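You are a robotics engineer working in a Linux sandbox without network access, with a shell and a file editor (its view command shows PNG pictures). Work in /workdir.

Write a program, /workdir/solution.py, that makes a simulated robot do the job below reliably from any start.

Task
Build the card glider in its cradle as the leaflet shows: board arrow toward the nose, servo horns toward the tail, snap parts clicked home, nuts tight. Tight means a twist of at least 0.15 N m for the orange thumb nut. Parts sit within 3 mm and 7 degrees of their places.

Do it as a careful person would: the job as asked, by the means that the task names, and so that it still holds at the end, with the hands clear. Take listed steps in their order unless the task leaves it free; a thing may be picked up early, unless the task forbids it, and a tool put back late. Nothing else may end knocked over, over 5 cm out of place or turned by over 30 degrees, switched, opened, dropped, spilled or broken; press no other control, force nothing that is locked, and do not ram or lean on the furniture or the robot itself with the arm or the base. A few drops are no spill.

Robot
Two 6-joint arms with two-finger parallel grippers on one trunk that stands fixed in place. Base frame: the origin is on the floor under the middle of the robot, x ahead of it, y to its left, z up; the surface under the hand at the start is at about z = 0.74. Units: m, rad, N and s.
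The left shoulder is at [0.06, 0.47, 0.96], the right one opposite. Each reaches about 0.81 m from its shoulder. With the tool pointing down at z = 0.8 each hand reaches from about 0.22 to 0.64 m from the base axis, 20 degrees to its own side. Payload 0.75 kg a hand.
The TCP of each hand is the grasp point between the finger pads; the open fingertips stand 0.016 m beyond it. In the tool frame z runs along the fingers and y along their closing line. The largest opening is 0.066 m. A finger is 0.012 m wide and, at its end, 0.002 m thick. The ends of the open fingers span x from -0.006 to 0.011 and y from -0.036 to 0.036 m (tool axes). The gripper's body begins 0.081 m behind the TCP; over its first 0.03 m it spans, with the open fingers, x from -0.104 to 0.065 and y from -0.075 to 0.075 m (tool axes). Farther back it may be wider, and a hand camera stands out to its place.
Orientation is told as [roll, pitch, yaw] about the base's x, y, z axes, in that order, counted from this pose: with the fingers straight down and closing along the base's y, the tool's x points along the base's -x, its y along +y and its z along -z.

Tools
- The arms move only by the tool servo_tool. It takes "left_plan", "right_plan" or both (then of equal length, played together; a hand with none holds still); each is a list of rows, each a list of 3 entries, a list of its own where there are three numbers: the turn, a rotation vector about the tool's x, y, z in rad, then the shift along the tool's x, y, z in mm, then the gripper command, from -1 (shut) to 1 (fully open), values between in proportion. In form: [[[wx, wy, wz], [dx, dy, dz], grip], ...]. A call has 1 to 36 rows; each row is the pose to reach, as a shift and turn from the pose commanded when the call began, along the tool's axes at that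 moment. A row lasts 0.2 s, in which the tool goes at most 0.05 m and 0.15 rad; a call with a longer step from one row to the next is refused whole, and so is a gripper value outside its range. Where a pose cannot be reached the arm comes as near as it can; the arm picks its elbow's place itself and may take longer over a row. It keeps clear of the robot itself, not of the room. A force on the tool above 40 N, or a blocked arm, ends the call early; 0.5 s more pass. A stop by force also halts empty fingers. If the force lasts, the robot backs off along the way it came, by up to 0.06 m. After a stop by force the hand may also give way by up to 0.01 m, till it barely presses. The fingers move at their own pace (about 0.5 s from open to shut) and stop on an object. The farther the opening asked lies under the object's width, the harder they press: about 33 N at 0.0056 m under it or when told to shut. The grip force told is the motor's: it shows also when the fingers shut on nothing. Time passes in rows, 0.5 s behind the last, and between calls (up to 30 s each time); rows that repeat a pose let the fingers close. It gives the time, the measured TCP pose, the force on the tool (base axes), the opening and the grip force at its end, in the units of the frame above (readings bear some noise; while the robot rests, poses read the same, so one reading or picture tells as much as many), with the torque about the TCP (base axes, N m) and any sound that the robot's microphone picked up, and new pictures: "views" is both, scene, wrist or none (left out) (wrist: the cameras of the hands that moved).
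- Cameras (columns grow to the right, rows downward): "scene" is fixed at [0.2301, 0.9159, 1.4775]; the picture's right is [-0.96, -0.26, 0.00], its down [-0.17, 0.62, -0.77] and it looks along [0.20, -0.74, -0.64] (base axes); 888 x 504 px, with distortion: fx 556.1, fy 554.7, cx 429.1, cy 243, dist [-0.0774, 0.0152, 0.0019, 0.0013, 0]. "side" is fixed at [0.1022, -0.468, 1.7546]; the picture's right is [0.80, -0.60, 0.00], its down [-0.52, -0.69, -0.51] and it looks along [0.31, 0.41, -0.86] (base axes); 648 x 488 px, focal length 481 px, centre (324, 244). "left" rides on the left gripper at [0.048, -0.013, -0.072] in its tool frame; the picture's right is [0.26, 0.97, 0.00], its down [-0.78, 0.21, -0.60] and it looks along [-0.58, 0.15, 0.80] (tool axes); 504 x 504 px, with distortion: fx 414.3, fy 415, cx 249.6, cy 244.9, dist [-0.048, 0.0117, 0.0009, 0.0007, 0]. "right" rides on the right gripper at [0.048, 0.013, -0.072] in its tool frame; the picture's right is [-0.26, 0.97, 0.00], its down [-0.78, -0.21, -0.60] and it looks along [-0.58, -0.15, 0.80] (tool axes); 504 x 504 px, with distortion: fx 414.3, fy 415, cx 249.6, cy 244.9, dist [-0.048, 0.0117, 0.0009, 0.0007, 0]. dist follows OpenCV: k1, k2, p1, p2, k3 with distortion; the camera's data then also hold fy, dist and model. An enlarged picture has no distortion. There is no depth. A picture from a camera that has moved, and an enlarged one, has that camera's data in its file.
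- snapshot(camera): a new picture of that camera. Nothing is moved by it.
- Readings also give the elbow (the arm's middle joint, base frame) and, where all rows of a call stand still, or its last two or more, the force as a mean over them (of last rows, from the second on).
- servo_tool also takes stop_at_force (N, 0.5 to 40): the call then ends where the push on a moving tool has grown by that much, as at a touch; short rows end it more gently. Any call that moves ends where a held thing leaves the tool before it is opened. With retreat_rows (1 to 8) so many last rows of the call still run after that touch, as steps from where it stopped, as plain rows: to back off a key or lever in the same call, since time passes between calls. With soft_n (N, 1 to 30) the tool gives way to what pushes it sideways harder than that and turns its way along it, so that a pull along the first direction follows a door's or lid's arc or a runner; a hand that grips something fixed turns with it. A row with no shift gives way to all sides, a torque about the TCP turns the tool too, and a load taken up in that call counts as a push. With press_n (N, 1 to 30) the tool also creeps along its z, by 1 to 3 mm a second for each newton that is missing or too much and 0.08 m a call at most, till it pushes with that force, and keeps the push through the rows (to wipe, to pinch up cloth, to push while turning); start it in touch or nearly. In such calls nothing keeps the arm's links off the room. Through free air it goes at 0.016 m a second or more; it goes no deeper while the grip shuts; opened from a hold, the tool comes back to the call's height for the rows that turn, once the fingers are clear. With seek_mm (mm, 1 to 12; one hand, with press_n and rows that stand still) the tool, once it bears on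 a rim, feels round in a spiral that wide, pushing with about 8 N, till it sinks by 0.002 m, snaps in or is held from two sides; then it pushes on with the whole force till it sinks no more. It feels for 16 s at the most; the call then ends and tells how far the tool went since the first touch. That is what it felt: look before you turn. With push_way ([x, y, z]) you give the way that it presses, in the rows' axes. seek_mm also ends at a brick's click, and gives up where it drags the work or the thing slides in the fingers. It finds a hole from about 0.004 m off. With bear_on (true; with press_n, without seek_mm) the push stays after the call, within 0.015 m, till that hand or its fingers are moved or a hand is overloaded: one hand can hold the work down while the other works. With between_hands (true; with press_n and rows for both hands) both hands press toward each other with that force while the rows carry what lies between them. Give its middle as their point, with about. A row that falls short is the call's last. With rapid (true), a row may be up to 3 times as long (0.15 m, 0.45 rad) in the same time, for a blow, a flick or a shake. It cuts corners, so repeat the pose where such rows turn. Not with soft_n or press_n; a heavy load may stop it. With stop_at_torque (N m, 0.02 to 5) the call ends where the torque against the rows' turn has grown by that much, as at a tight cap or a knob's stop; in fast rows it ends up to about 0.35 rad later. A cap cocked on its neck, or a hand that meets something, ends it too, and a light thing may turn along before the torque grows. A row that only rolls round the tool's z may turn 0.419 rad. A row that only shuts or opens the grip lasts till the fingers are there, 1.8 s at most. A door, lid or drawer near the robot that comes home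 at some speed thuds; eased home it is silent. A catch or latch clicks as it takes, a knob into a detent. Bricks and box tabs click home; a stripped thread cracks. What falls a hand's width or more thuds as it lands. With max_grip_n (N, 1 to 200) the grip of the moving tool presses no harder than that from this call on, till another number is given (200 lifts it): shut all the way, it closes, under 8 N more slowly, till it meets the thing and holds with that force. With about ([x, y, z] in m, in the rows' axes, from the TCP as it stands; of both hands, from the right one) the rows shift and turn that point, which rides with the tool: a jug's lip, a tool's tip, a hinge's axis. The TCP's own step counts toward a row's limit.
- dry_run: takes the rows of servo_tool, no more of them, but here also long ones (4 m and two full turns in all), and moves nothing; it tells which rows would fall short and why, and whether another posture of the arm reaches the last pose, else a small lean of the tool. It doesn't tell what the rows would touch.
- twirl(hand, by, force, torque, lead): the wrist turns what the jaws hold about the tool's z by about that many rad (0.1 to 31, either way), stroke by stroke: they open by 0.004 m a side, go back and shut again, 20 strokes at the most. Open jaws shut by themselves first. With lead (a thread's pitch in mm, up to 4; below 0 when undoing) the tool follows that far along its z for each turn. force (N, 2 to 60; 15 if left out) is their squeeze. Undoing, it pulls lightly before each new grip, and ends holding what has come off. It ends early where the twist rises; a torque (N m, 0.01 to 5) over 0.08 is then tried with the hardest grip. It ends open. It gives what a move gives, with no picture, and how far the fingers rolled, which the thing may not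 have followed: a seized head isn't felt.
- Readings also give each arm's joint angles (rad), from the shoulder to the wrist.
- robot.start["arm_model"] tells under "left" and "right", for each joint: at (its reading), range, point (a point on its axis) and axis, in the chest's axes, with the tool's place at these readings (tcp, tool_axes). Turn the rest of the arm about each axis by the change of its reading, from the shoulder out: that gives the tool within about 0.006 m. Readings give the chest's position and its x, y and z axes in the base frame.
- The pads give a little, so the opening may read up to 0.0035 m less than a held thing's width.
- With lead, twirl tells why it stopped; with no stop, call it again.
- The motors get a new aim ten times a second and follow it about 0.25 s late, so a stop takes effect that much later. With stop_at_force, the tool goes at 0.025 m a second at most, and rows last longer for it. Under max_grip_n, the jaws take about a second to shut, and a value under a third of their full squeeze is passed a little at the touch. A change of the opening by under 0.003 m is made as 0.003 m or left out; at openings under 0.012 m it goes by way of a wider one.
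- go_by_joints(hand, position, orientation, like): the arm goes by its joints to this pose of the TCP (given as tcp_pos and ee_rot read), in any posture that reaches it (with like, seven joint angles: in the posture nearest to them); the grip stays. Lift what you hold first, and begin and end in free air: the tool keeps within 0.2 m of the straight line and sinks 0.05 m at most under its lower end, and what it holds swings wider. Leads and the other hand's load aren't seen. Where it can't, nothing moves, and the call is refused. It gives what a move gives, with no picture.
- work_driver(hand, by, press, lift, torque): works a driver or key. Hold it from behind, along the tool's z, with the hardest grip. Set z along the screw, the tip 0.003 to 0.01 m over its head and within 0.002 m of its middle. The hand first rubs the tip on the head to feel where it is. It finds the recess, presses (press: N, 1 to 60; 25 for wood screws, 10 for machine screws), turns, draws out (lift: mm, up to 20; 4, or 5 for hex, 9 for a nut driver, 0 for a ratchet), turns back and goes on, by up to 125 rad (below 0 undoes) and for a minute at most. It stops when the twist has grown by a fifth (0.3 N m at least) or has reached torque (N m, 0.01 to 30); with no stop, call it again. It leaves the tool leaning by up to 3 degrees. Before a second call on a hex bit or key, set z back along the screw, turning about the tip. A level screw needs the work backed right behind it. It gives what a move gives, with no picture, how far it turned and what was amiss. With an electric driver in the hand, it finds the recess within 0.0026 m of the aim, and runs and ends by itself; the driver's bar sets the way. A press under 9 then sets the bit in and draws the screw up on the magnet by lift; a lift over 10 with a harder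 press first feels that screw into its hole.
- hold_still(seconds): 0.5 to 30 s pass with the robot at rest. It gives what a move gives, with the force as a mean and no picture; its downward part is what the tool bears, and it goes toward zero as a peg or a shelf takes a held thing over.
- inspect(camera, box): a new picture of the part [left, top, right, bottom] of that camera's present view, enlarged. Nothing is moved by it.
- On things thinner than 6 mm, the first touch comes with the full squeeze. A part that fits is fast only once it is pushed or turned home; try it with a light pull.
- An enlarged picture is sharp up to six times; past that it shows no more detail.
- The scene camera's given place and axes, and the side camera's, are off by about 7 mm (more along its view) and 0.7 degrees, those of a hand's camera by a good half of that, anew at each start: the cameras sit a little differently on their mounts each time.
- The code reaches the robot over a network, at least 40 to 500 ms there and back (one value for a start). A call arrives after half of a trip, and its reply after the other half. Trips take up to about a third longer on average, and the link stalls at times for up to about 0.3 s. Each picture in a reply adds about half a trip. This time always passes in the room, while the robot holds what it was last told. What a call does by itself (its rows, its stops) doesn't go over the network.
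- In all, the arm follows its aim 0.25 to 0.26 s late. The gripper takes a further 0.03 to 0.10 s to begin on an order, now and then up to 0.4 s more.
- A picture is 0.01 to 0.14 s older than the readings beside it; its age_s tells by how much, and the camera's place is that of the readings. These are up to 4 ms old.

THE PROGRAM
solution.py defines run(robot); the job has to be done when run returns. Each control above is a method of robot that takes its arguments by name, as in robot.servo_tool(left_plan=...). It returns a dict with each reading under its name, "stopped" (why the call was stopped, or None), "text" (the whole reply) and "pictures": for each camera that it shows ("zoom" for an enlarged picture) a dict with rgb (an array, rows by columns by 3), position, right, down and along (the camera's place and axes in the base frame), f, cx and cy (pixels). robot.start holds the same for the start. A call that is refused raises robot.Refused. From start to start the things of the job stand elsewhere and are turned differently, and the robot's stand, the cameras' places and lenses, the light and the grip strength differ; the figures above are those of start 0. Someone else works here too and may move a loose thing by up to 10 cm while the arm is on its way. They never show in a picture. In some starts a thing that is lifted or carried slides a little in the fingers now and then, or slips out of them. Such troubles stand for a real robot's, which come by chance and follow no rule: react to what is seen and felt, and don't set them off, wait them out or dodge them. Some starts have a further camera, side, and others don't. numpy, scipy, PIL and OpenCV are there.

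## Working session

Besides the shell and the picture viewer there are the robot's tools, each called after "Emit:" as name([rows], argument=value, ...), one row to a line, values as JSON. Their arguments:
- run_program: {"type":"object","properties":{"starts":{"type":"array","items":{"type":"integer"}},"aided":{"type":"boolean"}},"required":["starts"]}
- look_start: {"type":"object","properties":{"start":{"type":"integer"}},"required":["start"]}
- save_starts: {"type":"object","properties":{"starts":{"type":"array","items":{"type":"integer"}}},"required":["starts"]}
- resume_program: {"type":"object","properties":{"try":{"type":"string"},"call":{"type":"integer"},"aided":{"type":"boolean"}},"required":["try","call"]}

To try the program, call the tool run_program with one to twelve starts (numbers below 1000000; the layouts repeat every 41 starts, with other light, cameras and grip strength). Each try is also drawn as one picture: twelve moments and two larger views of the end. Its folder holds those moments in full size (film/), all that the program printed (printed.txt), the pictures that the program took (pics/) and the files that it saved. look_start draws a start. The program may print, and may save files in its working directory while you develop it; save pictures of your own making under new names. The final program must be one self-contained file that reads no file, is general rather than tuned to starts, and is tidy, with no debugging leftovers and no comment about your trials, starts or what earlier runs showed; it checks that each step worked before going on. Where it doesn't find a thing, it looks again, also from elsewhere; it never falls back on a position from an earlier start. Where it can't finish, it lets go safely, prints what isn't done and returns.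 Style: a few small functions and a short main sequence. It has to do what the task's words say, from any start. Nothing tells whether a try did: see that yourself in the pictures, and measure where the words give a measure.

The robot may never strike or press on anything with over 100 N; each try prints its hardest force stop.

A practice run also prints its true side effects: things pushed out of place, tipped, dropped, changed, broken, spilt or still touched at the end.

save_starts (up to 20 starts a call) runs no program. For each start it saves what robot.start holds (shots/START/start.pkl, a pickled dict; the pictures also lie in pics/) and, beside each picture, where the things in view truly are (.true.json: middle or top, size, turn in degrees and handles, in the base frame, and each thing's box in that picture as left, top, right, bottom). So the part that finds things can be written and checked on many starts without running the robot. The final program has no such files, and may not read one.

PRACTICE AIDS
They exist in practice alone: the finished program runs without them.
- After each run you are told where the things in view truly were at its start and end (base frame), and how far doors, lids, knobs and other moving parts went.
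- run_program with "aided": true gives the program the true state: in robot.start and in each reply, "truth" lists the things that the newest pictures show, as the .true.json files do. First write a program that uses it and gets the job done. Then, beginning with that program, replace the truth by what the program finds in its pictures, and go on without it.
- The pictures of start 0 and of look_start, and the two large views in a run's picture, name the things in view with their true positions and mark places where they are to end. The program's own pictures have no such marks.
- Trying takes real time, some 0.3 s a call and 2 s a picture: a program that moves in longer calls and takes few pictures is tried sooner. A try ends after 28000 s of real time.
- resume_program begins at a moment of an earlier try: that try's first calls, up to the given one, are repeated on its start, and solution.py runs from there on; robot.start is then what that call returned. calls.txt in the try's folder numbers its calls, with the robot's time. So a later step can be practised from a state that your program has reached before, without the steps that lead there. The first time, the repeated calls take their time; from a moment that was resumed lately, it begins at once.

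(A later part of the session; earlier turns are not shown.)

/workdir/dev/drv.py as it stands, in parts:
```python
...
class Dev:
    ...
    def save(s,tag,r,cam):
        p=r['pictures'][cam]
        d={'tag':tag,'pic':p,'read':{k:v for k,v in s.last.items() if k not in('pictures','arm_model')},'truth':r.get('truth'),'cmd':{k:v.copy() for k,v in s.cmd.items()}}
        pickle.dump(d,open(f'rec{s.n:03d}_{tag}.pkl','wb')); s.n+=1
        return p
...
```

```bash
cd /workdir; for s in 1 2 3 4 5 6 7 8; do echo "== $s"; grep -E 'PLAN|HOME|FINAL|TROUBLE|stopped|Error|LOOSE|nut press|CHECKPOINT end' runs/018_start$s/log.txt | cut -c1-210; done
```

```text
== 1
  48 p020   146s LOOSE ['battery', 'board', 'boom', 'fin', 'hatch', 'left wing', 'nose', 'nut', 'nut', 'receiver', 'right wing', 'servo', 'servo', 'servo', 'servo', 'tailplane']
  48 p020   146s PLAN left wing | right w60 o66 c2.2 lean 15 at [ 430. -243.] | right w60 o66 c2.4 lean 15 at [468.  -4.]
  86 p025   213s    >> servo_tool stopped in row 2 (right hand): the force on the tool passed its limit at 40 N (the readings are from after the stop); the commanded pose is now the measured one stops so far: 1
  86 p025   213s HOME left wing False 30 [-1.51 -0.04 -1.44 | 1.27 4.68 -1.41]
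  91 p027   220s FINAL left wing 0.74 [-0.10 -0.26 0.13 | -0.98 0.22 -1.09]
  91 p027   220s PLAN right wing | right w60 o66 c0.4 lean 23 at [ 227. -232.] | right w60 o66 c0.4 lean 23 at [351.  -5.]
 130 p032   293s HOME right wing False 30 [-23.84 0.18 -6.58 | 3.20 5.48 -2.80]
 135 p034   300s FINAL right wing 0.19 [-0.39 1.56 0.75 | -2.49 -1.68 -0.35]
 135 p034   300s PLAN hatch | left w12 o26 c0.1 lean 8 at [586. 549.] | left w12 o26 c0.1 lean 8 at [410.  13.]
 177 p039   381s HOME hatch True 30 [-0.43 -1.19 0.05 | 0.16 -1.31 -0.36]
 182 p041   389s FINAL hatch 0.44 [0.19 -0.08 -0.29 | -0.01 -0.37 -0.03]
 182 p041   389s PLAN nose | right w56 o66 c0.0 lean 0 at [ 489. -396.] | right w56 o66 c0.0 lean 0 at [ 409. -101.]
 241 p046   501s HOME nose True 25 [0.28 0.02 -5.52 | 0.79 0.39 -0.21]
 246 p048   508s FINAL nose 0.82 [0.42 -0.26 1.17 | -0.07 -0.09 -0.26]
 246 p048   508s PLAN nut | right w24 o38 c0.2 lean 15 at [511. -84.] | right w24 o38 c0.3 lean 15 at [467. -19.]
 291 p053   607s   nut press 4 [1.07 -0.30 5.72 | 0.05 0.43 0.15] [13.2, 12.3, 7.9]
 292 p053   608s   nut press 4 [0.99 -0.31 5.72 | 0.04 0.37 0.13] [11.3, 12.1, 6.8]
 293 p053   610s   nut press 8 [1.02 -0.35 5.74 | 0.15 0.34 0.13] [5.4, 6.1, 9.8]
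    raise SystemError('nut on')
SystemError: nut on
 295 p054   612s CHECKPOINT end real 805 cpu 96
== 2
  48 p020   145s LOOSE ['battery', 'board', 'boom', 'fin', 'hatch', 'left wing', 'nose', 'nut', 'nut', 'receiver', 'right wing', 'servo', 'servo', 'servo', 'servo', 'tailplane']
  48 p020   145s PLAN left wing | right w60 o65 c3.9 lean 8 at [ 532. -266.] | right w60 o66 c0.2 lean 8 at [469. -59.]
  89 p025   210s HOME left wing False 30 [-0.01 1.29 -0.04 | 1.42 2.15 -0.84]
  94 p027   217s FINAL left wing 0.84 [-0.54 0.44 -0.11 | 1.23 -0.32 -0.60]
  94 p027   217s PLAN right wing | right w60 o66 c0.0 lean 0 at [ 360. -177.] | right w60 o66 c0.0 lean 0 at [354. -59.]
 131 p032   277s HOME right wing False 30 [0.11 -1.35 -0.20 | -0.34 0.33 -0.25]
 136 p034   284s FINAL right wing 0.86 [0.62 0.31 -0.31 | -0.69 -0.20 0.01]
 136 p034   284s PLAN hatch | left w12 o26 c0.4 lean 22 at [624. 441.] | left w12 o26 c0.5 lean 23 at [412. -41.]
 173 p039   351s HOME hatch True 25 [-0.04 0.71 -0.83 | 1.24 -1.58 -0.53]
 178 p041   359s FINAL hatch 0.41 [-0.37 0.07 0.20 | -2.05 0.08 -0.28]
 178 p041   359s PLAN nose | right w56 o66 c0.0 lean 0 at [ 500. -375.] | right w56 o66 c0.0 lean 0 at [ 412. -156.]
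 214 p046   417s HOME nose True 30 [-0.03 -0.18 0.24 | -0.09 0.01 -0.02]
 219 p048   423s FINAL nose 0.79 [-0.11 0.33 1.10 | -0.08 0.02 -0.01]
 219 p048   423s PLAN nut | right w24 o38 c0.0 lean 7 at [ 333. -353.] | right w24 o38 c0.0 lean 8 at [470. -74.]
 263 p053   516s   nut press 4 [2.07 -0.97 4.87 | 0.15 0.80 -0.23] [0.8, 1.3, 6.6]
 264 p053   518s   nut press 4 [2.07 -0.97 4.87 | 0.15 0.80 -0.23] [-0.2, 0.9, 7.2]
 265 p053   519s   nut press 8 [2.11 -1.01 4.76 | 0.25 0.93 0.01] [0.2, 0.1, 10.0]
    raise SystemError('nut on')
SystemError: nut on
 267 p054   521s CHECKPOINT end real 711 cpu 110
== 3
  47 p020   136s LOOSE ['battery', 'board', 'boom', 'fin', 'hatch', 'left wing', 'nose', 'nut', 'nut', 'receiver', 'right wing', 'servo', 'servo', 'servo', 'servo', 'tailplane']
  47 p020   136s PLAN boom | left w32 o46 c1.2 lean 37 at [509. 440.] | left w32 o46 c2.3 lean 53 at [520. 480.] | left w28 o42 c0.0 lean 0 at [520. 480.] | left w28 o42 c0.0 lean 0 at [461. 232.]
  51 p021   147s TROUBLE the boom is not where it was
  51 p021   147s PLAN servo | left w13 o27 c0.2 lean 15 at [343. 177.] | left w13 o22 c0.3 lean 15 at [518. 106.]
  86 p026   209s HOME servo False 30 [3.67 0.66 -2.31 | 0.90 -0.69 0.49]
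  91 p028   216s FINAL servo 0.52 [0.12 0.07 -0.55 | 0.34 0.71 0.16]
  91 p028   216s PLAN servo | left w13 o27 c0.0 lean 0 at [343. 286.] | left w13 o22 c0.1 lean 0 at [403. 107.]
 128 p033   278s HOME servo False 30 [-3.28 -0.27 -2.80 | -0.13 1.25 -0.30]
 133 p035   285s FINAL servo 0.57 [-0.35 -0.08 0.48 | -0.21 0.39 0.29]
 133 p035   285s CHECKPOINT end real 481 cpu 76
== 4
  50 p021   156s LOOSE ['battery', 'board', 'boom', 'fin', 'hatch', 'left wing', 'nose', 'nut', 'nut', 'receiver', 'right wing', 'servo', 'servo', 'servo', 'servo', 'tailplane']
  50 p021   156s TROUBLE no boom is within reach
  50 p021   156s PLAN servo | left w13 o27 c1.2 lean 38 at [402. 234.] | left w13 o17 c1.7 lean 37 at [519.  11.]
  90 p026   228s HOME servo False 30 [0.38 1.47 1.73 | 2.89 -1.94 0.95]
  95 p028   235s FINAL servo 0.58 [-0.62 0.23 0.38 | 0.61 0.77 0.56]
  95 p028   235s PLAN servo | left w13 o27 c0.0 lean 7 at [305. 139.] | left w13 o22 c0.3 lean 8 at [405.  10.]
 132 p033   300s HOME servo False 30 [-4.10 -0.33 -4.13 | 0.98 -1.62 -1.24]
 137 p035   307s FINAL servo 0.47 [0.69 -0.29 -1.91 | 1.63 -0.28 1.44]
 137 p035   307s CHECKPOINT end real 510 cpu 94
== 5
  48 p020   138s LOOSE ['battery', 'board', 'boom', 'fin', 'hatch', 'left wing', 'nose', 'nut', 'nut', 'receiver', 'right wing', 'servo', 'servo', 'servo', 'tailplane']
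  48 p020   138s PLAN boom | left w28 o42 c0.0 lean 0 at [446. 409.] | left w28 o42 c0.0 lean 0 at [414. 180.]
  52 p021   148s TROUBLE the boom is not where it was
  52 p021   148s PLAN servo | left w13 o27 c0.2 lean 15 at [426. 283.] | left w13 o22 c0.3 lean 15 at [471.  54.]
  91 p026   209s HOME servo False 30 [1.23 0.78 -0.07 | 1.31 -0.53 0.19]
  96 p028   216s FINAL servo 0.52 [-0.25 0.41 0.46 | 1.47 0.85 -0.84]
  96 p028   216s PLAN servo | left w13 o27 c0.0 lean 8 at [263. 293.] | left w13 o22 c0.2 lean 8 at [358.  53.]
 128 p033   268s HOME servo False 30 [-4.56 -0.82 -3.67 | 0.25 0.83 0.24]
 133 p035   275s FINAL servo 0.61 [-1.12 1.91 1.02 | 4.92 1.27 -0.26]
 133 p035   275s CHECKPOINT end real 445 cpu 74
== 6
  48 p020   138s LOOSE ['battery', 'board', 'boom', 'fin', 'hatch', 'left wing', 'nose', 'nut', 'nut', 'receiver', 'right wing', 'servo', 'servo', 'servo', 'servo', 'tailplane']
  48 p020   138s PLAN left wing | right w28 o42 c0.0 lean 0 at [ 306. -214.] | right w28 o42 c0.0 lean 0 at [ 415. -236.] | right w60 o66 c0.7 lean 30 at [ 415. -236.] | right w60 o66 c3.8 lean 30 at [521.  -6.
  70 p024   182s PLAN left wing | right w60 o66 c0.7 lean 30 at [ 413. -236.] | right w60 o66 c3.8 lean 30 at [521.  -6.]
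 111 p029   254s    >> servo_tool stopped in row 3 (right hand): the force on the tool passed its limit at 40 N (the readings are from after the stop); the commanded pose is now the measured one stops so far: 1
 112 p029   255s HOME left wing False 30 [0.21 0.38 -0.06 | 2.65 3.56 0.65]
 117 p031   262s FINAL left wing 0.84 [-0.04 0.46 -0.25 | 0.44 -0.06 0.71]
 117 p031   262s PLAN right wing | right w60 o66 c0.8 lean 14 at [ 322. -383.] | right w60 o66 c0.2 lean 15 at [405.  -7.]
 134 p033   295s TROUBLE the fingers missed the right wing
 134 p033   295s PLAN hatch | left w12 o26 c0.4 lean 22 at [670. 353.] | left w12 o26 c0.5 lean 23 at [463.  12.]
 138 p034   302s TROUBLE the hatch is not where it was
 138 p034   302s PLAN nose | right w56 o66 c0.0 lean 0 at [ 581. -340.] | right w56 o66 c0.1 lean 0 at [ 463. -103.]
 172 p039   362s HOME nose True 25 [0.33 -0.38 1.00 | 1.13 -0.81 0.27]
 177 p041   369s FINAL nose 0.81 [0.27 0.30 1.11 | -0.08 0.02 0.18]
 177 p041   369s PLAN nut | right w24 o38 c0.0 lean 7 at [ 354. -105.] | right w24 o38 c0.0 lean 8 at [404. -22.]
 226 p046   478s   nut press 4 [-0.28 0.51 6.11 | -0.07 -0.11 0.01] [3.9, 5.9, 7.1]
 227 p046   479s   nut press 4 [-0.32 0.56 6.03 | 0.04 -0.22 -0.01] [8.3, 11.2, 8.5]
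 228 p046   481s   nut press 8 [-0.57 0.55 5.93 | 0.05 -0.56 -0.05] [-0.6, -1.4, 8.0]
    raise SystemError('nut on')
SystemError: nut on
 230 p047   483s CHECKPOINT end real 644 cpu 84
== 7
  48 p020   148s LOOSE ['battery', 'board', 'boom', 'fin', 'hatch', 'left wing', 'nose', 'nut', 'nut', 'receiver', 'right wing', 'servo', 'servo', 'servo', 'servo', 'tailplane']
  48 p020   148s PLAN left wing | right w28 o42 c0.0 lean 0 at [ 396. -188.] | right w28 o42 c0.0 lean 0 at [ 409. -114.] | left w60 o66 c4.3 lean 30 at [ 409. -114.] | left w60 o66 c0.9 lean 30 at [517.  34.]
  69 p024   191s PLAN left wing | left w60 o66 c4.3 lean 30 at [ 409. -115.] | left w60 o66 c0.9 lean 30 at [517.  34.]
 110 p029   270s HOME left wing False 30 [-1.36 1.21 -0.57 | -1.23 4.23 -0.73]
 115 p031   278s FINAL left wing 0.85 [-0.35 -0.25 0.10 | 0.40 -0.25 -0.76]
 115 p031   278s PLAN right wing | right w60 o66 c0.6 lean 22 at [ 305. -179.] | right w60 o66 c0.9 lean 23 at [401.  35.]
 131 p033   310s TROUBLE the fingers missed the right wing
 131 p033   310s PLAN hatch | left w12 o26 c0.0 lean 8 at [598. 520.] | left w12 o26 c0.2 lean 8 at [459.  53.]
 135 p034   320s TROUBLE the hatch is not where it was
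 135 p034   320s TROUBLE no nose is within reach
 135 p034   320s PLAN nut | left w24 o38 c0.1 lean 8 at [348. -18.] | left w24 o38 c0.0 lean 8 at [401.  20.]
 181 p039   427s   nut press 4 [-0.35 -0.50 5.45 | 0.65 0.03 -0.15] [0.2, 0.4, 6.7]
 182 p039   429s   nut press 4 [-0.35 -0.50 5.45 | 0.65 0.03 -0.15] [0.5, -0.6, 6.0]
 183 p039   430s   nut press 8 [-0.45 -0.31 5.39 | 0.88 -0.09 -0.26] [-6.6, 8.1, 8.5]
    raise SystemError('nut on')
SystemError: nut on
 185 p040   433s CHECKPOINT end real 576 cpu 81
== 8
  47 p020   143s LOOSE ['battery', 'board', 'boom', 'fin', 'hatch', 'left wing', 'nose', 'nut', 'nut', 'receiver', 'right wing', 'servo', 'servo', 'servo', 'servo', 'tailplane']
  47 p020   143s TROUBLE no boom is within reach
  47 p020   143s PLAN servo | left w13 o27 c0.2 lean 15 at [342. 590.] | left w13 o22 c0.4 lean 15 at [517. 102.]
  86 p025   208s    >> servo_tool stopped in row 4 (left hand): the force on the tool passed its limit at 40 N (the readings are from after the stop); the commanded pose is now the measured one stops so far: 1,
  87 p025   209s HOME servo False 30 [1.09 0.37 2.36 | 1.25 -1.65 0.41]
 116 p027   252s    >> servo_tool stopped in row 4 (left hand): the force on the tool passed its limit at 40 N (the readings are from after the stop); the commanded pose is now the measured one stops so far: 2,
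 117 p027   254s HOME servo False 30 [1.32 0.46 2.62 | 2.12 -1.70 0.08]
 143 p029   294s HOME servo False 30 [0.63 0.50 2.79 | 2.07 -1.64 -0.45]
 144 p030   295s TROUBLE the servo does not go into its seat
 144 p030   295s CHECKPOINT end real 472 cpu 72
```

```bash
cd /workdir && cat dev/mont.py; sed -n '/PLAN right wing/,/PLAN nose/p' runs/018_start6/log.txt | cut -c1-200; sed -n '/PLAN right wing/,/PLAN nut/p' runs/018_start7/log.txt | cut -c1-200; grep -A6 'PLAN boom' runs/018_start[35]/log.txt | cut -c1-200; ls runs/018_start6/ov | tail -40 | tr '\n' ' '
```

```text
import sys,pickle,glob
from PIL import Image, ImageDraw
def load(f):
    if f.endswith('.pkl'): return Image.fromarray(pickle.load(open(f,'rb'))['pic']['rgb'])
    return Image.open(f).convert('RGB')
def mont(fs,out,cols=3,rot=0,scale=1):
    ims=[load(f).rotate(rot) if isinstance(f,str) else f for f in fs]
    if scale!=1: ims=[i.resize((int(i.width*scale),int(i.height*scale)),Image.LANCZOS) for i in ims]
    W=max(i.width for i in ims);H=max(i.height for i in ims)
    o=Image.new('RGB',(cols*W,((len(ims)+cols-1)//cols)*H))
    for i,im in enumerate(ims):
        if isinstance(fs[i],str): ImageDraw.Draw(im).text((3,3),fs[i].split('/')[-1][:40],fill=(255,255,0))
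        o.paste(im,((i%cols)*W,(i//cols)*H))
    o.save(out)
if __name__=='__main__':
    mont(sys.argv[4:],sys.argv[1],int(sys.argv[2]),int(sys.argv[3]))
 117 p031   262s PLAN right wing | right w60 o66 c0.8 lean 14 at [ 322. -383.] | right w60 o66 c0.2 lean 15 at [405.  -7.]
 118 p031   265s    >> servo_tool None stops so far: 1, the hardest at 40 N
 118 p031   265s swing right False 0 24.54
 119 p031   270s    >> servo_tool None stops so far: 1, the hardest at 40 N
 120 p031   273s    >> servo_tool None stops so far: 1, the hardest at 40 N
 121 p031   274s    >> servo_tool None stops so far: 1, the hardest at 40 N
 121 p032   274s again right wing 0.89 [-0.08 0.01 0.91 | 0.61 0.22 0.32]
 122 p032   276s    >> servo_tool None stops so far: 1, the hardest at 40 N
 123 p032   277s    >> servo_tool None stops so far: 1, the hardest at 40 N
 123 p033   277s again right wing 0.00 [134.54 484.62 -738.08 | 0.20 -0.12 -55.34]
 124 p033   279s    >> servo_tool None stops so far: 1, the hardest at 40 N
 125 p033   281s    >> servo_tool None stops so far: 1, the hardest at 40 N
 126 p033   282s    >> servo_tool None stops so far: 1, the hardest at 40 N
 127 p033   284s    >> servo_tool None stops so far: 1, the hardest at 40 N
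 128 p033   285s    >> servo_tool None stops so far: 1, the hardest at 40 N
 129 p033   287s    >> servo_tool None stops so far: 1, the hardest at 40 N
 130 p033   288s    >> servo_tool None stops so far: 1, the hardest at 40 N
 131 p033   290s    >> servo_tool None stops so far: 1, the hardest at 40 N
 131 p033   290s at grasp [0.11 0.10 -1.71 | -0.07 -0.22 0.16]
 132 p033   291s    >> servo_tool None stops so far: 1, the hardest at 40 N
 132 p033   291s shut 0.00 60
 133 p033   293s    >> servo_tool None stops so far: 1, the hardest at 40 N
 134 p033   295s    >> servo_tool None stops so far: 1, the hardest at 40 N
 134 p033   295s TROUBLE the fingers missed the right wing
 134 p033   295s CHECKPOINT trouble real 454 cpu 69
 134 p033   295s CHECKPOINT hatch real 454 cpu 69
 134 p033   295s PLAN hatch | left w12 o26 c0.4 lean 22 at [670. 353.] | left w12 o26 c0.5 lean 23 at [463.  12.]
 135 p033   296s    >> servo_tool None stops so far: 1, the hardest at 40 N
 135 p033   296s swing right False 0 40.22
 136 p033   298s    >> servo_tool None stops so far: 1, the hardest at 40 N
 136 p033   298s swing left False 0 37.53
 137 p033   301s    >> servo_tool None stops so far: 1, the hardest at 40 N
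 138 p033   302s    >> servo_tool None stops so far: 1, the hardest at 40 N
 138 p034   302s again hatch 0.48 [1.66 -2.33 1.97 | 0.57 0.29 -0.05]
 138 p034   302s TROUBLE the hatch is not where it was
 138 p034   302s CHECKPOINT trouble real 462 cpu 71
 138 p034   302s CHECKPOINT nose real 462 cpu 71
 138 p034   302s PLAN nose | right w56 o66 c0.0 lean 0 at [ 581. -340.] | right w56 o66 c0.1 lean 0 at [ 463. -103.]
 115 p031   278s PLAN right wing | right w60 o66 c0.6 lean 22 at [ 305. -179.] | right w60 o66 c0.9 lean 23 at [401.  35.]
 116 p031   280s swing left False 0 27.32
 117 p031   284s swing right False 0 31.93
 119 p032   289s again right wing 0.86 [-2.75 -0.22 0.09 | 0.28 0.33 0.47]
 121 p033   293s again right wing 0.00 [290.38 -212.89 -736.86 | -0.70 -0.07 173.28]
 128 p033   305s at grasp [0.65 -0.68 0.59 | 0.32 -0.04 0.08]
 129 p033   306s shut 0.00 60
 131 p033   310s TROUBLE the fingers missed the right wing
 131 p033   310s CHECKPOINT trouble real 454 cpu 72
 131 p033   310s CHECKPOINT hatch real 454 cpu 72
 131 p033   310s PLAN hatch | left w12 o26 c0.0 lean 8 at [598. 520.] | left w12 o26 c0.2 lean 8 at [459.  53.]
 132 p033   312s swing right False 0 36.55
 133 p033   315s swing left False 0 50.00
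 135 p034   320s again hatch 0.50 [1.96 -0.29 1.07 | -1.74 -0.63 0.56]
 135 p034   320s TROUBLE the hatch is not where it was
 135 p034   320s CHECKPOINT trouble real 463 cpu 74
 135 p034   320s CHECKPOINT nose real 463 cpu 74
 135 p034   320s TROUBLE no nose is within reach
 135 p034   320s CHECKPOINT trouble real 464 cpu 74
 135 p034   320s CHECKPOINT nut real 464 cpu 74
 135 p034   320s PLAN nut | left w24 o38 c0.1 lean 8 at [348. -18.] | left w24 o38 c0.0 lean 8 at [401.  20.]
runs/018_start3/log.txt:  47 p020   136s PLAN boom | left w32 o46 c1.2 lean 37 at [509. 440.] | left w32 o46 c2.3 lean 53 at [520. 480.] | left w28 o42 c0.0 lean 0 at [520. 480.] | left w28 o42 c0.0 l
runs/018_start3/log.txt-  48 p020   141s swing right False 0 38.51
runs/018_start3/log.txt-  49 p020   143s swing left False 0 39.46
runs/018_start3/log.txt-  51 p021   147s again boom 0.46 [-17.99 0.38 -5.60 | -1.21 0.31 -0.12]
runs/018_start3/log.txt-  51 p021   147s TROUBLE the boom is not where it was
runs/018_start3/log.txt-  51 p021   147s CHECKPOINT trouble real 296 cpu 60
runs/018_start3/log.txt-  51 p021   147s CHECKPOINT servo real 296 cpu 60
--
runs/018_start5/log.txt:  48 p020   138s PLAN boom | left w28 o42 c0.0 lean 0 at [446. 409.] | left w28 o42 c0.0 lean 0 at [414. 180.]
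runs/018_start5/log.txt-  49 p020   141s swing right False 0 37.84
runs/018_start5/log.txt-  50 p020   143s swing left False 0 39.64
runs/018_start5/log.txt-  52 p021   148s again boom 0.47 [11.38 -0.12 -1.56 | -0.71 -2.28 0.06]
runs/018_start5/log.txt-  52 p021   148s TROUBLE the boom is not where it was
runs/018_start5/log.txt-  52 p021   148s CHECKPOINT trouble real 279 cpu 60
runs/018_start5/log.txt-  52 p021   148s CHECKPOINT servo real 279 cpu 60
p019_parts.jpg p020_parts.jpg p021_left_wing.jpg p022_left_wing.jpg p023_held.jpg p024_held.jpg p025_left_wing.jpg p026_left_wing.jpg p027_held.jpg p028_cradle.jpg p028_held.jpg p029_cradle.jpg p029_held.jpg p030_cradle.jpg p030_held.jpg p031_cradle.jpg p031_final.jpg p032_right_wing.jpg p033_right_wing.jpg p034_hatch.jpg p035_nose.jpg p036_nose.jpg p037_held.jpg p038_cradle.jpg p038_held.jpg p039_cradle.jpg p039_held.jpg p040_cradle.jpg p040_held.jpg p041_cradle.jpg p041_final.jpg p042_nut.jpg p043_nut.jpg p044_held.jpg p045_cradle.jpg p045_held.jpg p046_cradle.jpg p046_held.jpg p047_cradle.jpg p047_held.jpg 
```

```bash
cd /workdir && cat > dev/m <<'E'
#!/bin/bash
# usage: m cols size files... -> tmp/a.png
exec /workdir/dev/py - "$@" <<'P'
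import sys
from PIL import Image, ImageDraw
cols,size,fs=int(sys.argv[1]),int(sys.argv[2]),sys.argv[3:]
o=Image.new('RGB',(cols*size,(len(fs)+cols-1)//cols*size))
for i,f in enumerate(fs):
    im=Image.open(f).convert('RGB'); k=size/max(im.size); im=im.resize((int(im.width*k),int(im.height*k)),Image.LANCZOS)
    ImageDraw.Draw(im).text((3,3),f.replace('runs/','').replace('/ov','')[-45:],fill=(255,255,0)); o.paste(im,(i%cols*size,i//cols*size))
o.save('/workdir/tmp/a.png')
P
E
chmod +x dev/m; dev/m 3 600 runs/018_start3/ov/p021_boom.jpg runs/018_start5/ov/p021_boom.jpg runs/018_start6/ov/p034_hatch.jpg runs/018_start7/ov/p034_hatch.jpg runs/018_start6/ov/p032_right_wing.jpg runs/018_start6/ov/p033_right_wing.jpg
```

```text
(no output)
```

View /workdir/tmp/a.png

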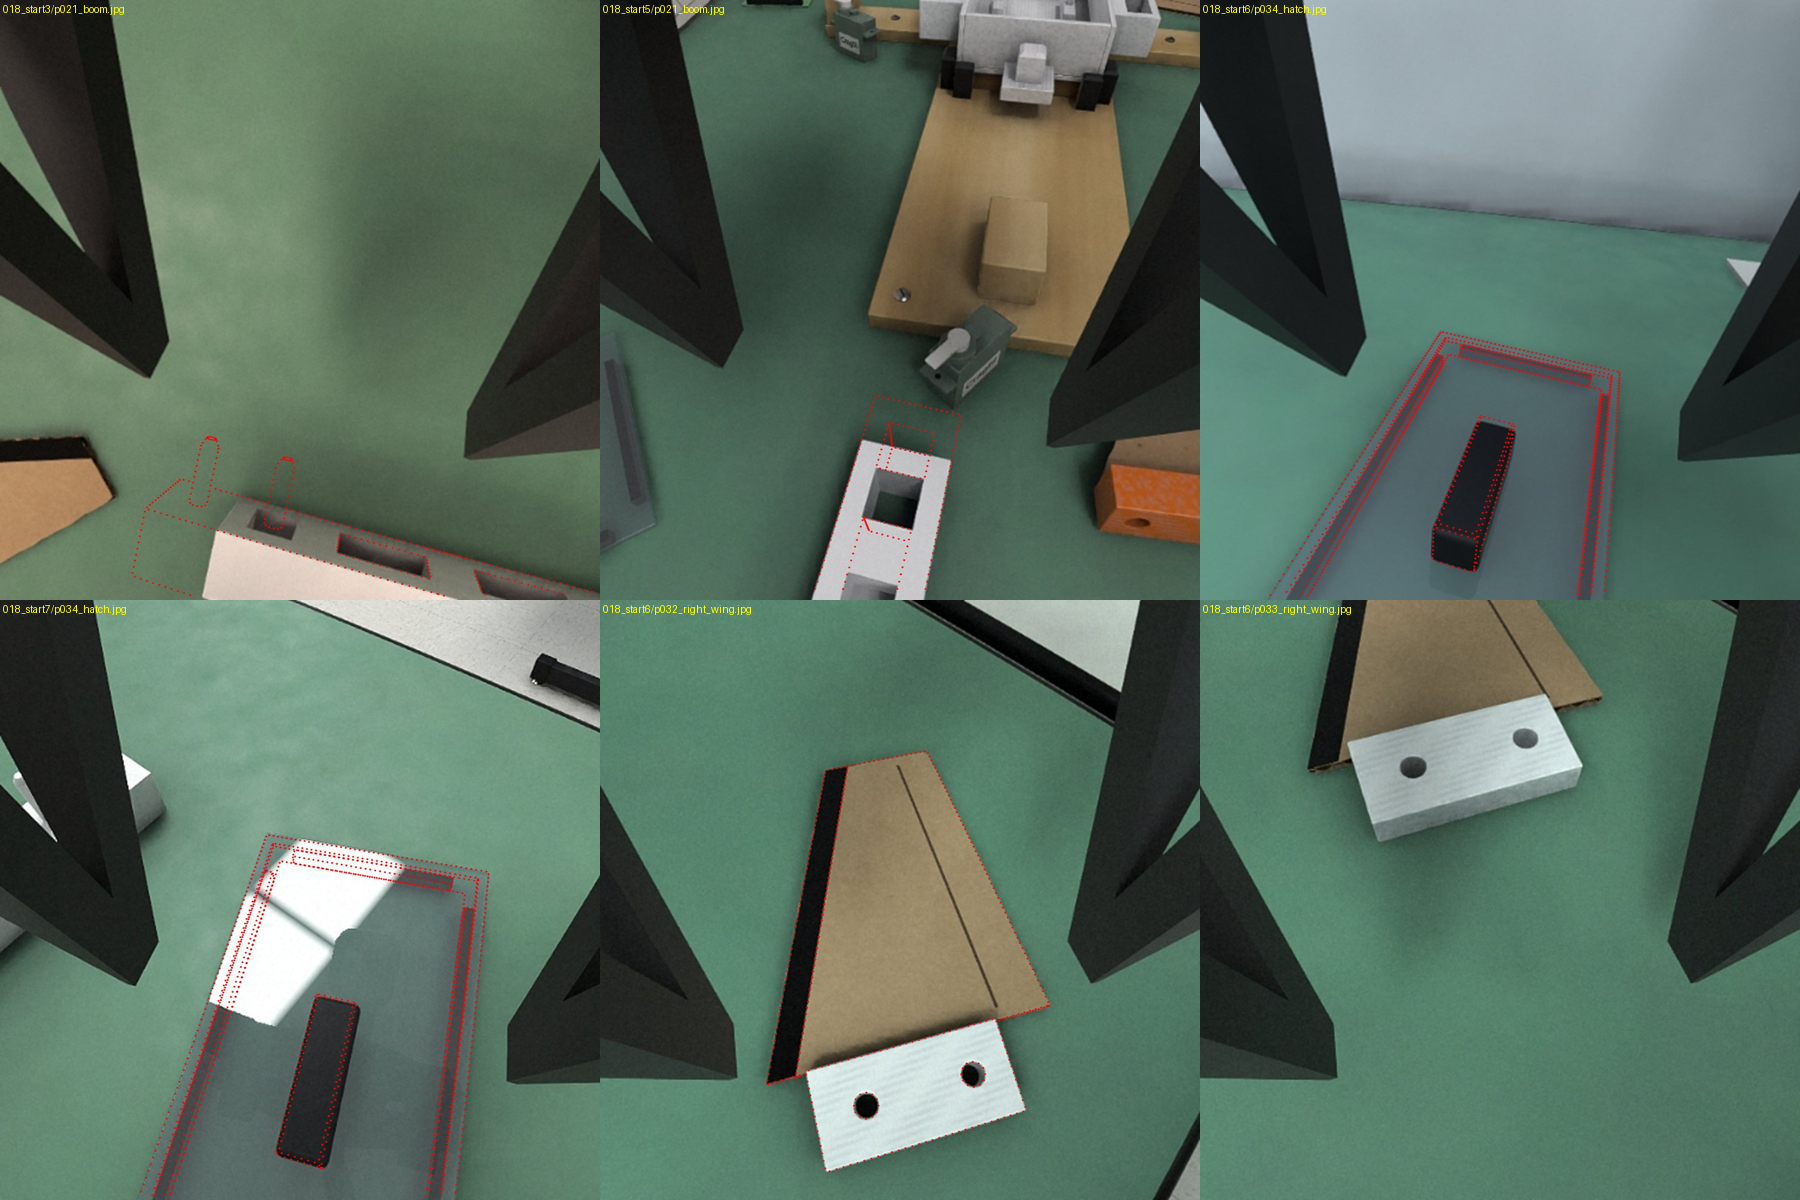

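```bash
cd /workdir && sed -n '/PLAN servo/,/FINAL/p' runs/018_start5/log.txt | head -50 | cut -c1-150;  grep -v '>>.*None' runs/018_start8/log.txt | sed -n '/lined up/,/HOME/p' | head -32 | cut -c1-150; dev/m 3 600 runs/018_start5/ov/p02{6,7}_held.jpg runs/018_start5/ov/p028_final.jpg runs/018_start8/ov/p02{5,6}_held.jpg runs/018_start4/ov/p028_final.jpg
```

```text
  52 p021   148s PLAN servo | left w13 o27 c0.2 lean 15 at [426. 283.] | left w13 o22 c0.3 lean 15 at [471.  54.]
  53 p021   150s swing left False 0 38.60
  56 p022   156s again servo 0.69 [-3.78 -1.15 -0.38 | 0.94 -0.16 -0.12]
  58 p023   159s again servo 0.63 [0.13 -0.18 0.18 | -0.04 -0.58 -0.07]
  66 p023   171s at grasp [0.39 0.35 1.53 | 0.03 -0.21 -0.10]
  67 p023   172s shut 12.20 13
  69 p024   174s held servo 0.49 0.49 238 [-0.52 -0.06 1.01 | 0.39 0.68 0.41]
  69 p024   174s swing left False 35 14.76
  71 p025   178s cradle left 0.62 639 [0.15 0.14 0.39 | 0.22 0.19 0.09] prior 2.04
  71 p025   178s held servo 0.50 0.50 237 [0.26 -0.06 -0.14 | 0.03 0.11 -0.15]
  71 p025   178s OFF [1.83 -0.88 45.42 | 0.19 -0.27 -0.49]
  73 p026   181s cradle left 0.63 574 [0.26 -0.01 0.41 | 0.12 0.12 0.04] prior 1.88
  73 p026   181s held servo 0.48 0.48 236 [0.06 -0.01 -0.03 | -0.00 0.06 0.08]
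  73 p026   181s OFF [0.62 -0.22 25.35 | -0.21 -0.39 0.09]
  73 p026   181s CHECKPOINT lined up real 328 cpu 65
  73 p026   181s    enter [-0.25 -0.66 25.35 | -0.39 0.20 0.09] lead 2 [0.1, -0.1, 3.0]
  74 p026   184s    enter [-0.27 -0.35 24.14 | -0.40 0.09 0.13] lead 8 [2.2, -2.0, 4.0]
  75 p026   185s    enter [0.64 1.61 20.42 | 0.23 0.01 0.03] lead 4 [-1.4, 1.5, 3.6]
  76 p026   186s    enter [-1.17 2.04 18.19 | 0.31 0.56 0.06] lead 1 [-11.5, 8.5, 2.1]
  77 p026   188s    enter [0.54 0.93 18.43 | 0.06 0.08 0.25] lead 4 [0.8, 0.1, 2.9]
  78 p026   189s    enter [0.71 0.83 18.03 | 0.06 -0.03 0.28] lead 7 [0.9, 0.5, 4.0]
  79 p026   191s    enter [0.27 -0.99 17.39 | -0.33 0.02 -0.19] lead 6 [-0.8, 1.1, 3.6]
  80 p026   192s    enter [0.24 -0.79 16.99 | -0.33 0.08 -0.20] lead 8 [-4.1, 3.8, 4.9]
  81 p026   194s    enter [0.25 -0.29 16.69 | -0.33 0.08 -0.20] lead 12 [-2.0, 1.9, 6.1]
  82 p026   195s    enter [-0.65 0.65 11.29 | 0.09 0.46 0.22] lead 5 [-6.5, 5.4, 1.9]
  83 p026   196s    slide [-0.44 1.20 6.55 | 0.15 0.44 -0.05] lead 6 [-3.6, 3.6, 2.8]
  84 p026   198s    slide [-0.45 1.25 0.47 | 0.39 0.66 0.12] lead 1 [-8.8, 5.7, 3.5]
  85 p026   200s    push 5 [0.58 1.49 0.17 | 0.44 0.27 0.17] [5.6, -4.7, 8.6]
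  86 p026   201s    push 10 [1.01 1.68 -0.19 | 0.77 0.15 0.14] [-7.5, 6.3, 12.4]
  87 p026   203s    push 15 [1.17 1.81 -0.20 | 0.82 0.04 0.17] [-3.7, 2.8, 17.5]
  88 p026   204s    push 20 [1.24 1.99 -0.35 | 1.16 -0.14 0.20] [-5.1, 3.3, 22.9]
  89 p026   206s    push 25 [1.37 2.15 -0.39 | 1.43 -0.42 0.16] [7.3, -6.9, 29.5]
  90 p026   208s    push 30 [1.39 2.01 -0.40 | 1.53 -0.65 0.10] [13.2, -12.7, 34.4]
  91 p026   209s HOME servo False 30 [1.23 0.78 -0.07 | 1.31 -0.53 0.19]
  92 p027   210s cradle left 0.56 528 [0.15 0.04 0.40 | -0.81 0.08 0.06] prior 1.84
  92 p027   210s held servo 0.52 0.52 201 [-0.22 -0.03 0.28 | 0.27 -0.37 -0.19]
  92 p027   210s OFF [-0.31 0.57 1.27 | 1.11 0.85 -0.22]
  96 p028   216s cradle left 0.65 1140 [0.23 0.29 -0.40 | 0.20 0.08 0.12] prior 1.81
  96 p028   216s FINAL servo 0.52 [-0.25 0.41 0.46 | 1.47 0.85 -0.84]
  96 p028   216s PLAN servo | left w13 o27 c0.0 lean 8 at [263. 293.] | left w13 o22 c0.2 lean 8 at [358.  53.]
  97 p028   218s swing left False 0 30.03
 100 p029   224s again servo 0.66 [-1.76 1.29 -0.89 | 0.51 -0.45 -0.41]
 102 p030   227s again servo 0.56 [-0.72 -0.16 0.87 | -0.85 0.42 0.43]
 105 p030   232s at grasp [-0.28 -0.41 -0.85 | 0.07 -0.89 0.07]
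 106 p030   233s shut 11.80 13
 108 p031   235s held servo 0.50 0.50 247 [0.25 -0.17 0.53 | 0.25 -0.09 -0.03]
 108 p031   235s swing left False 35 23.20
 110 p032   240s cradle left 0.66 981 [-0.73 -0.20 -0.35 | -0.02 0.24 0.02] prior 1.82
 110 p032   240s held servo 0.47 0.47 251 [-0.12 0.05 0.21 | -0.17 -0.24 0.18]
 110 p032   240s OFF [3.15 0.89 47.23 | 0.31 -0.31 -0.13]
  69 p025   181s CHECKPOINT lined up real 341 cpu 66
  69 p025   181s    enter [-0.64 0.24 24.67 | -0.40 -0.13 -0.11] lead 2 [0.6, -1.0, 4.4]
  70 p025   184s    enter [-0.46 0.24 22.07 | -0.40 -0.13 -0.12] lead 3 [0.9, -1.2, 3.6]
  71 p025   185s    enter [-0.31 1.18 20.95 | -0.33 -0.02 -0.10] lead 4 [-2.5, 1.0, 3.8]
  72 p025   186s    enter [-0.31 1.28 20.65 | -0.33 -0.02 -0.10] lead 4 [-2.9, 1.1, 2.8]
  73 p025   188s    enter [0.60 1.71 19.48 | -0.24 -0.14 0.39] lead 3 [-6.7, 4.3, 2.9]
  74 p025   189s    enter [0.41 1.36 18.98 | -0.35 -0.24 0.01] lead 5 [-3.5, 2.9, 3.4]
  75 p025   191s    enter [0.04 0.82 17.46 | -0.23 -0.14 -0.02] lead 3 [-13.0, 8.0, 3.1]
  76 p025   192s    enter [-0.53 0.63 16.45 | -0.23 -0.03 -0.05] lead 4 [-9.1, 7.2, 2.7]
  77 p025   194s    slide [-0.06 0.32 11.55 | -0.23 -0.03 0.05] lead 4 [-6.9, 4.4, 4.3]
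  78 p025   195s    slide [0.92 -0.50 7.98 | -0.41 -0.24 0.09] lead 6 [2.9, -0.7, 4.3]
  79 p025   197s    slide [1.22 -0.81 4.39 | -0.42 -0.29 0.09] lead 9 [2.2, -0.8, 4.2]
  80 p025   198s    slide [0.90 -0.69 2.39 | -0.37 -0.24 0.30] lead 14 [2.8, -0.9, 6.8]
  81 p025   200s    push 5 [0.93 -0.59 2.19 | -0.37 -0.30 0.31] [12.6, -7.5, 7.9]
  82 p025   201s    push 10 [1.27 -0.39 2.02 | -0.15 -0.53 0.26] [6.1, -3.7, 12.8]
  83 p025   203s    push 15 [1.35 -0.01 1.63 | 0.01 -0.65 0.28] [7.3, -4.9, 18.5]
  84 p025   204s    push 20 [1.15 0.43 1.56 | 0.50 -0.95 0.30] [16.1, -10.4, 23.0]
  85 p025   206s    push 25 [1.30 0.80 1.52 | 0.87 -1.35 0.33] [7.1, -5.7, 28.4]
  86 p025   208s    >> servo_tool stopped in row 4 (left hand): the force on the tool passed its limit at 40 N (the readings are from after the stop);
  87 p025   209s HOME servo False 30 [1.09 0.37 2.36 | 1.25 -1.65 0.41]
  90 p027   213s CHECKPOINT lined up real 390 cpu 68
  90 p027   213s    enter [0.81 0.45 27.74 | -0.12 0.07 -0.65] lead -18 [0.8, -0.8, -6.8]
  91 p027   215s    enter [1.12 -0.19 28.95 | -0.18 0.07 -0.53] lead -12 [6.0, -4.2, -3.0]
  92 p027   217s    enter [1.56 -0.31 29.27 | -0.20 0.06 -0.02] lead -4 [-6.5, 4.8, -2.6]
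  93 p027   218s    enter [3.25 -0.98 29.72 | -0.44 -0.31 0.02] lead 3 [-12.6, 8.0, -0.2]
  94 p027   220s    enter [3.25 -1.08 29.82 | -0.44 -0.31 0.02] lead 9 [-11.6, 7.5, 1.4]
  95 p027   221s    enter [1.94 -1.08 27.67 | -0.31 0.07 0.03] lead 12 [-4.7, 2.0, 4.0]
  96 p027   223s    enter [1.55 -0.23 21.90 | 0.10 0.60 0.12] lead 4 [-9.4, 6.5, 1.8]
  97 p027   224s    enter [1.45 -0.23 21.81 | 0.10 0.60 0.12] lead 4 [2.3, -1.7, 1.1]
  98 p027   226s    enter [1.25 -0.13 21.51 | 0.10 0.60 0.12] lead 4 [1.6, -1.3, 2.1]
  99 p027   227s    enter [-1.29 0.44 21.53 | 0.30 1.21 -0.14] lead 4 [-13.9, 8.8, 1.7]
 100 p027   228s    enter [0.07 -0.19 21.57 | 0.12 0.88 -0.18] lead 3 [2.2, -0.9, 2.1]
```

View /workdir/tmp/a.png

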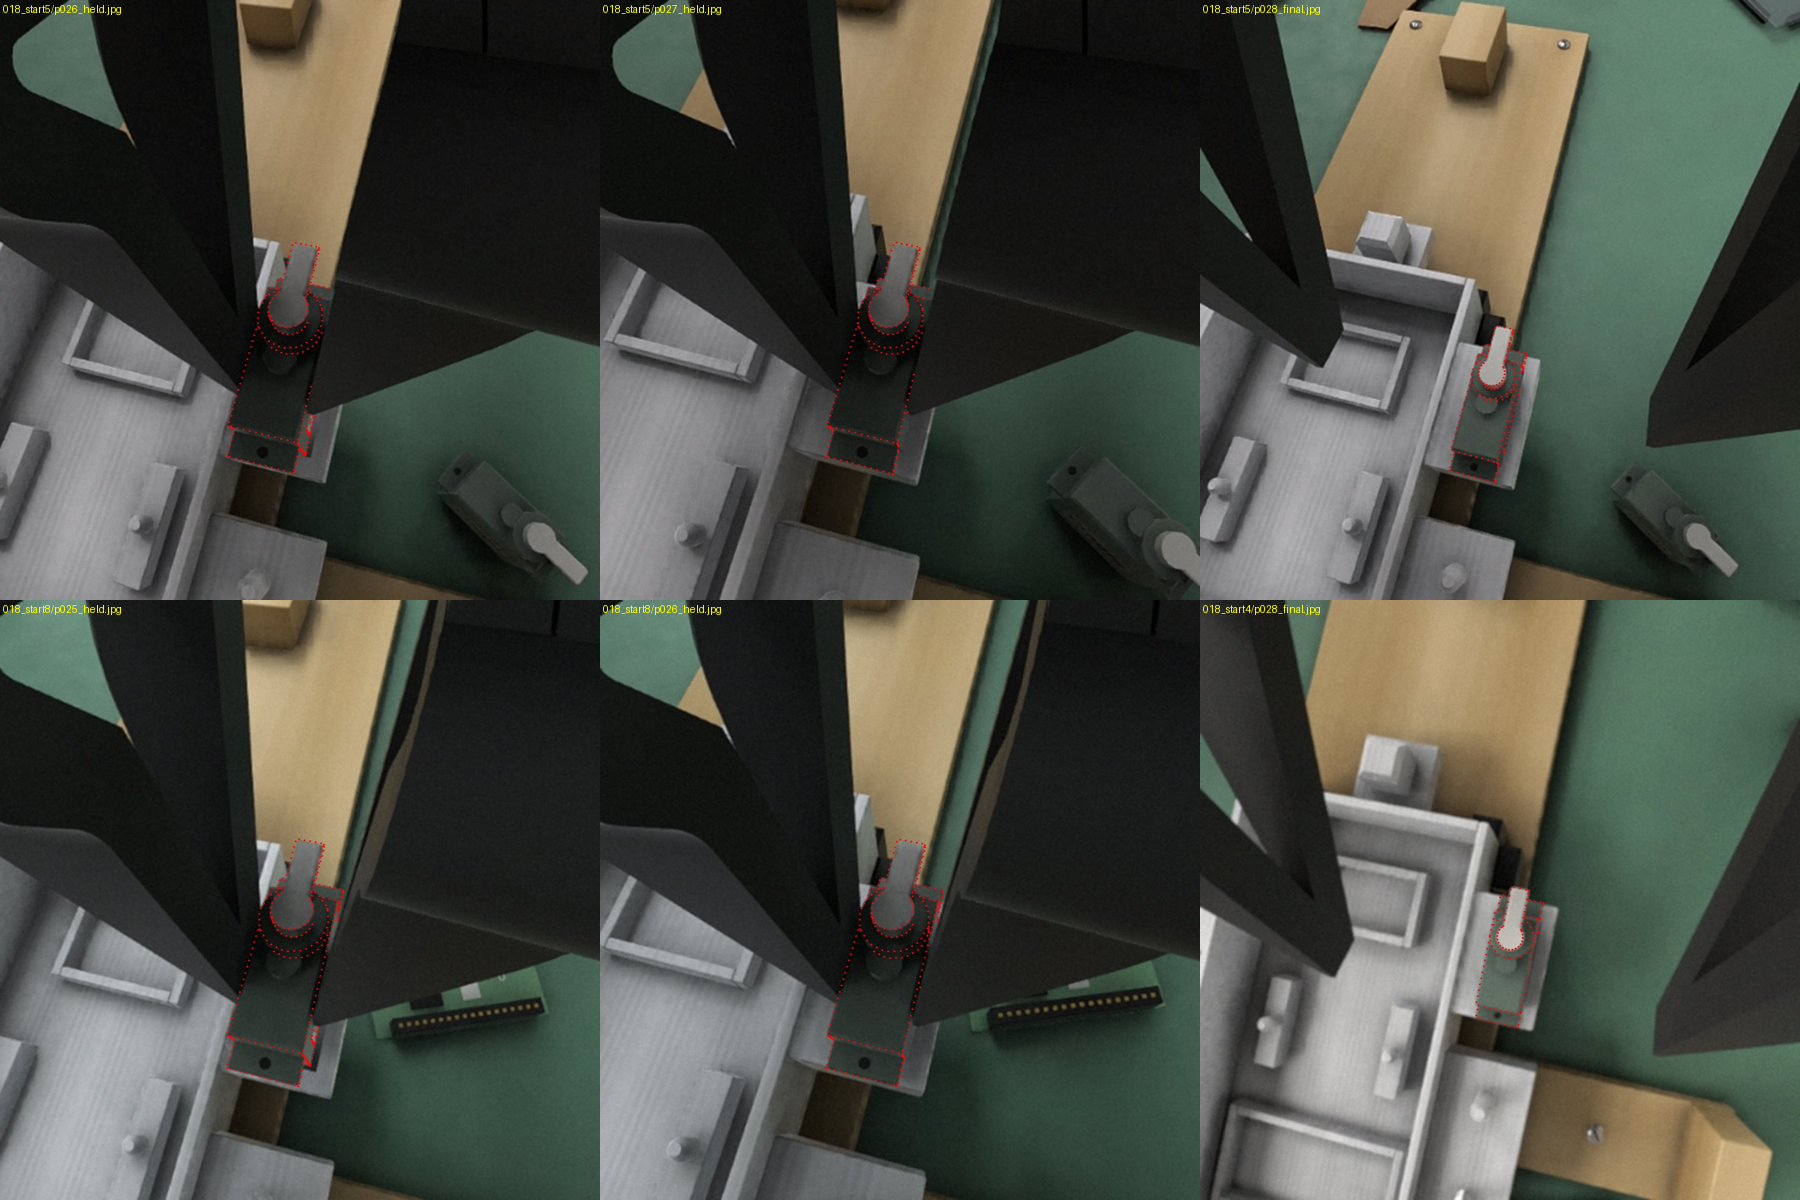

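```bash
cd /workdir && ls runs/018_start5/film runs/018_start5 | head -40 | tr '\n' ' '; dev/m 3 600 runs/018_start5/ov/p032_cradle.jpg runs/018_start5/ov/p035_cradle.jpg runs/018_start5/ov/p028_cradle.jpg runs/018_start4/ov/p028_cradle.jpg runs/018_start4/ov/p032_cradle.jpg runs/018_start4/ov/p035_cradle.jpg
```

```text
runs/018_start5: calls.txt ck film film.png log.txt ov pics printed.txt rec solution.py trace.pkl  runs/018_start5/film: 00_0s.png 01_18s.png 02_37s.png 03_68s.png 04_85s.png 05_106s.png 06_124s.png 07_150s.png 08_178s.png 09_209s.png 10_235s.png 11_275s.png 
```

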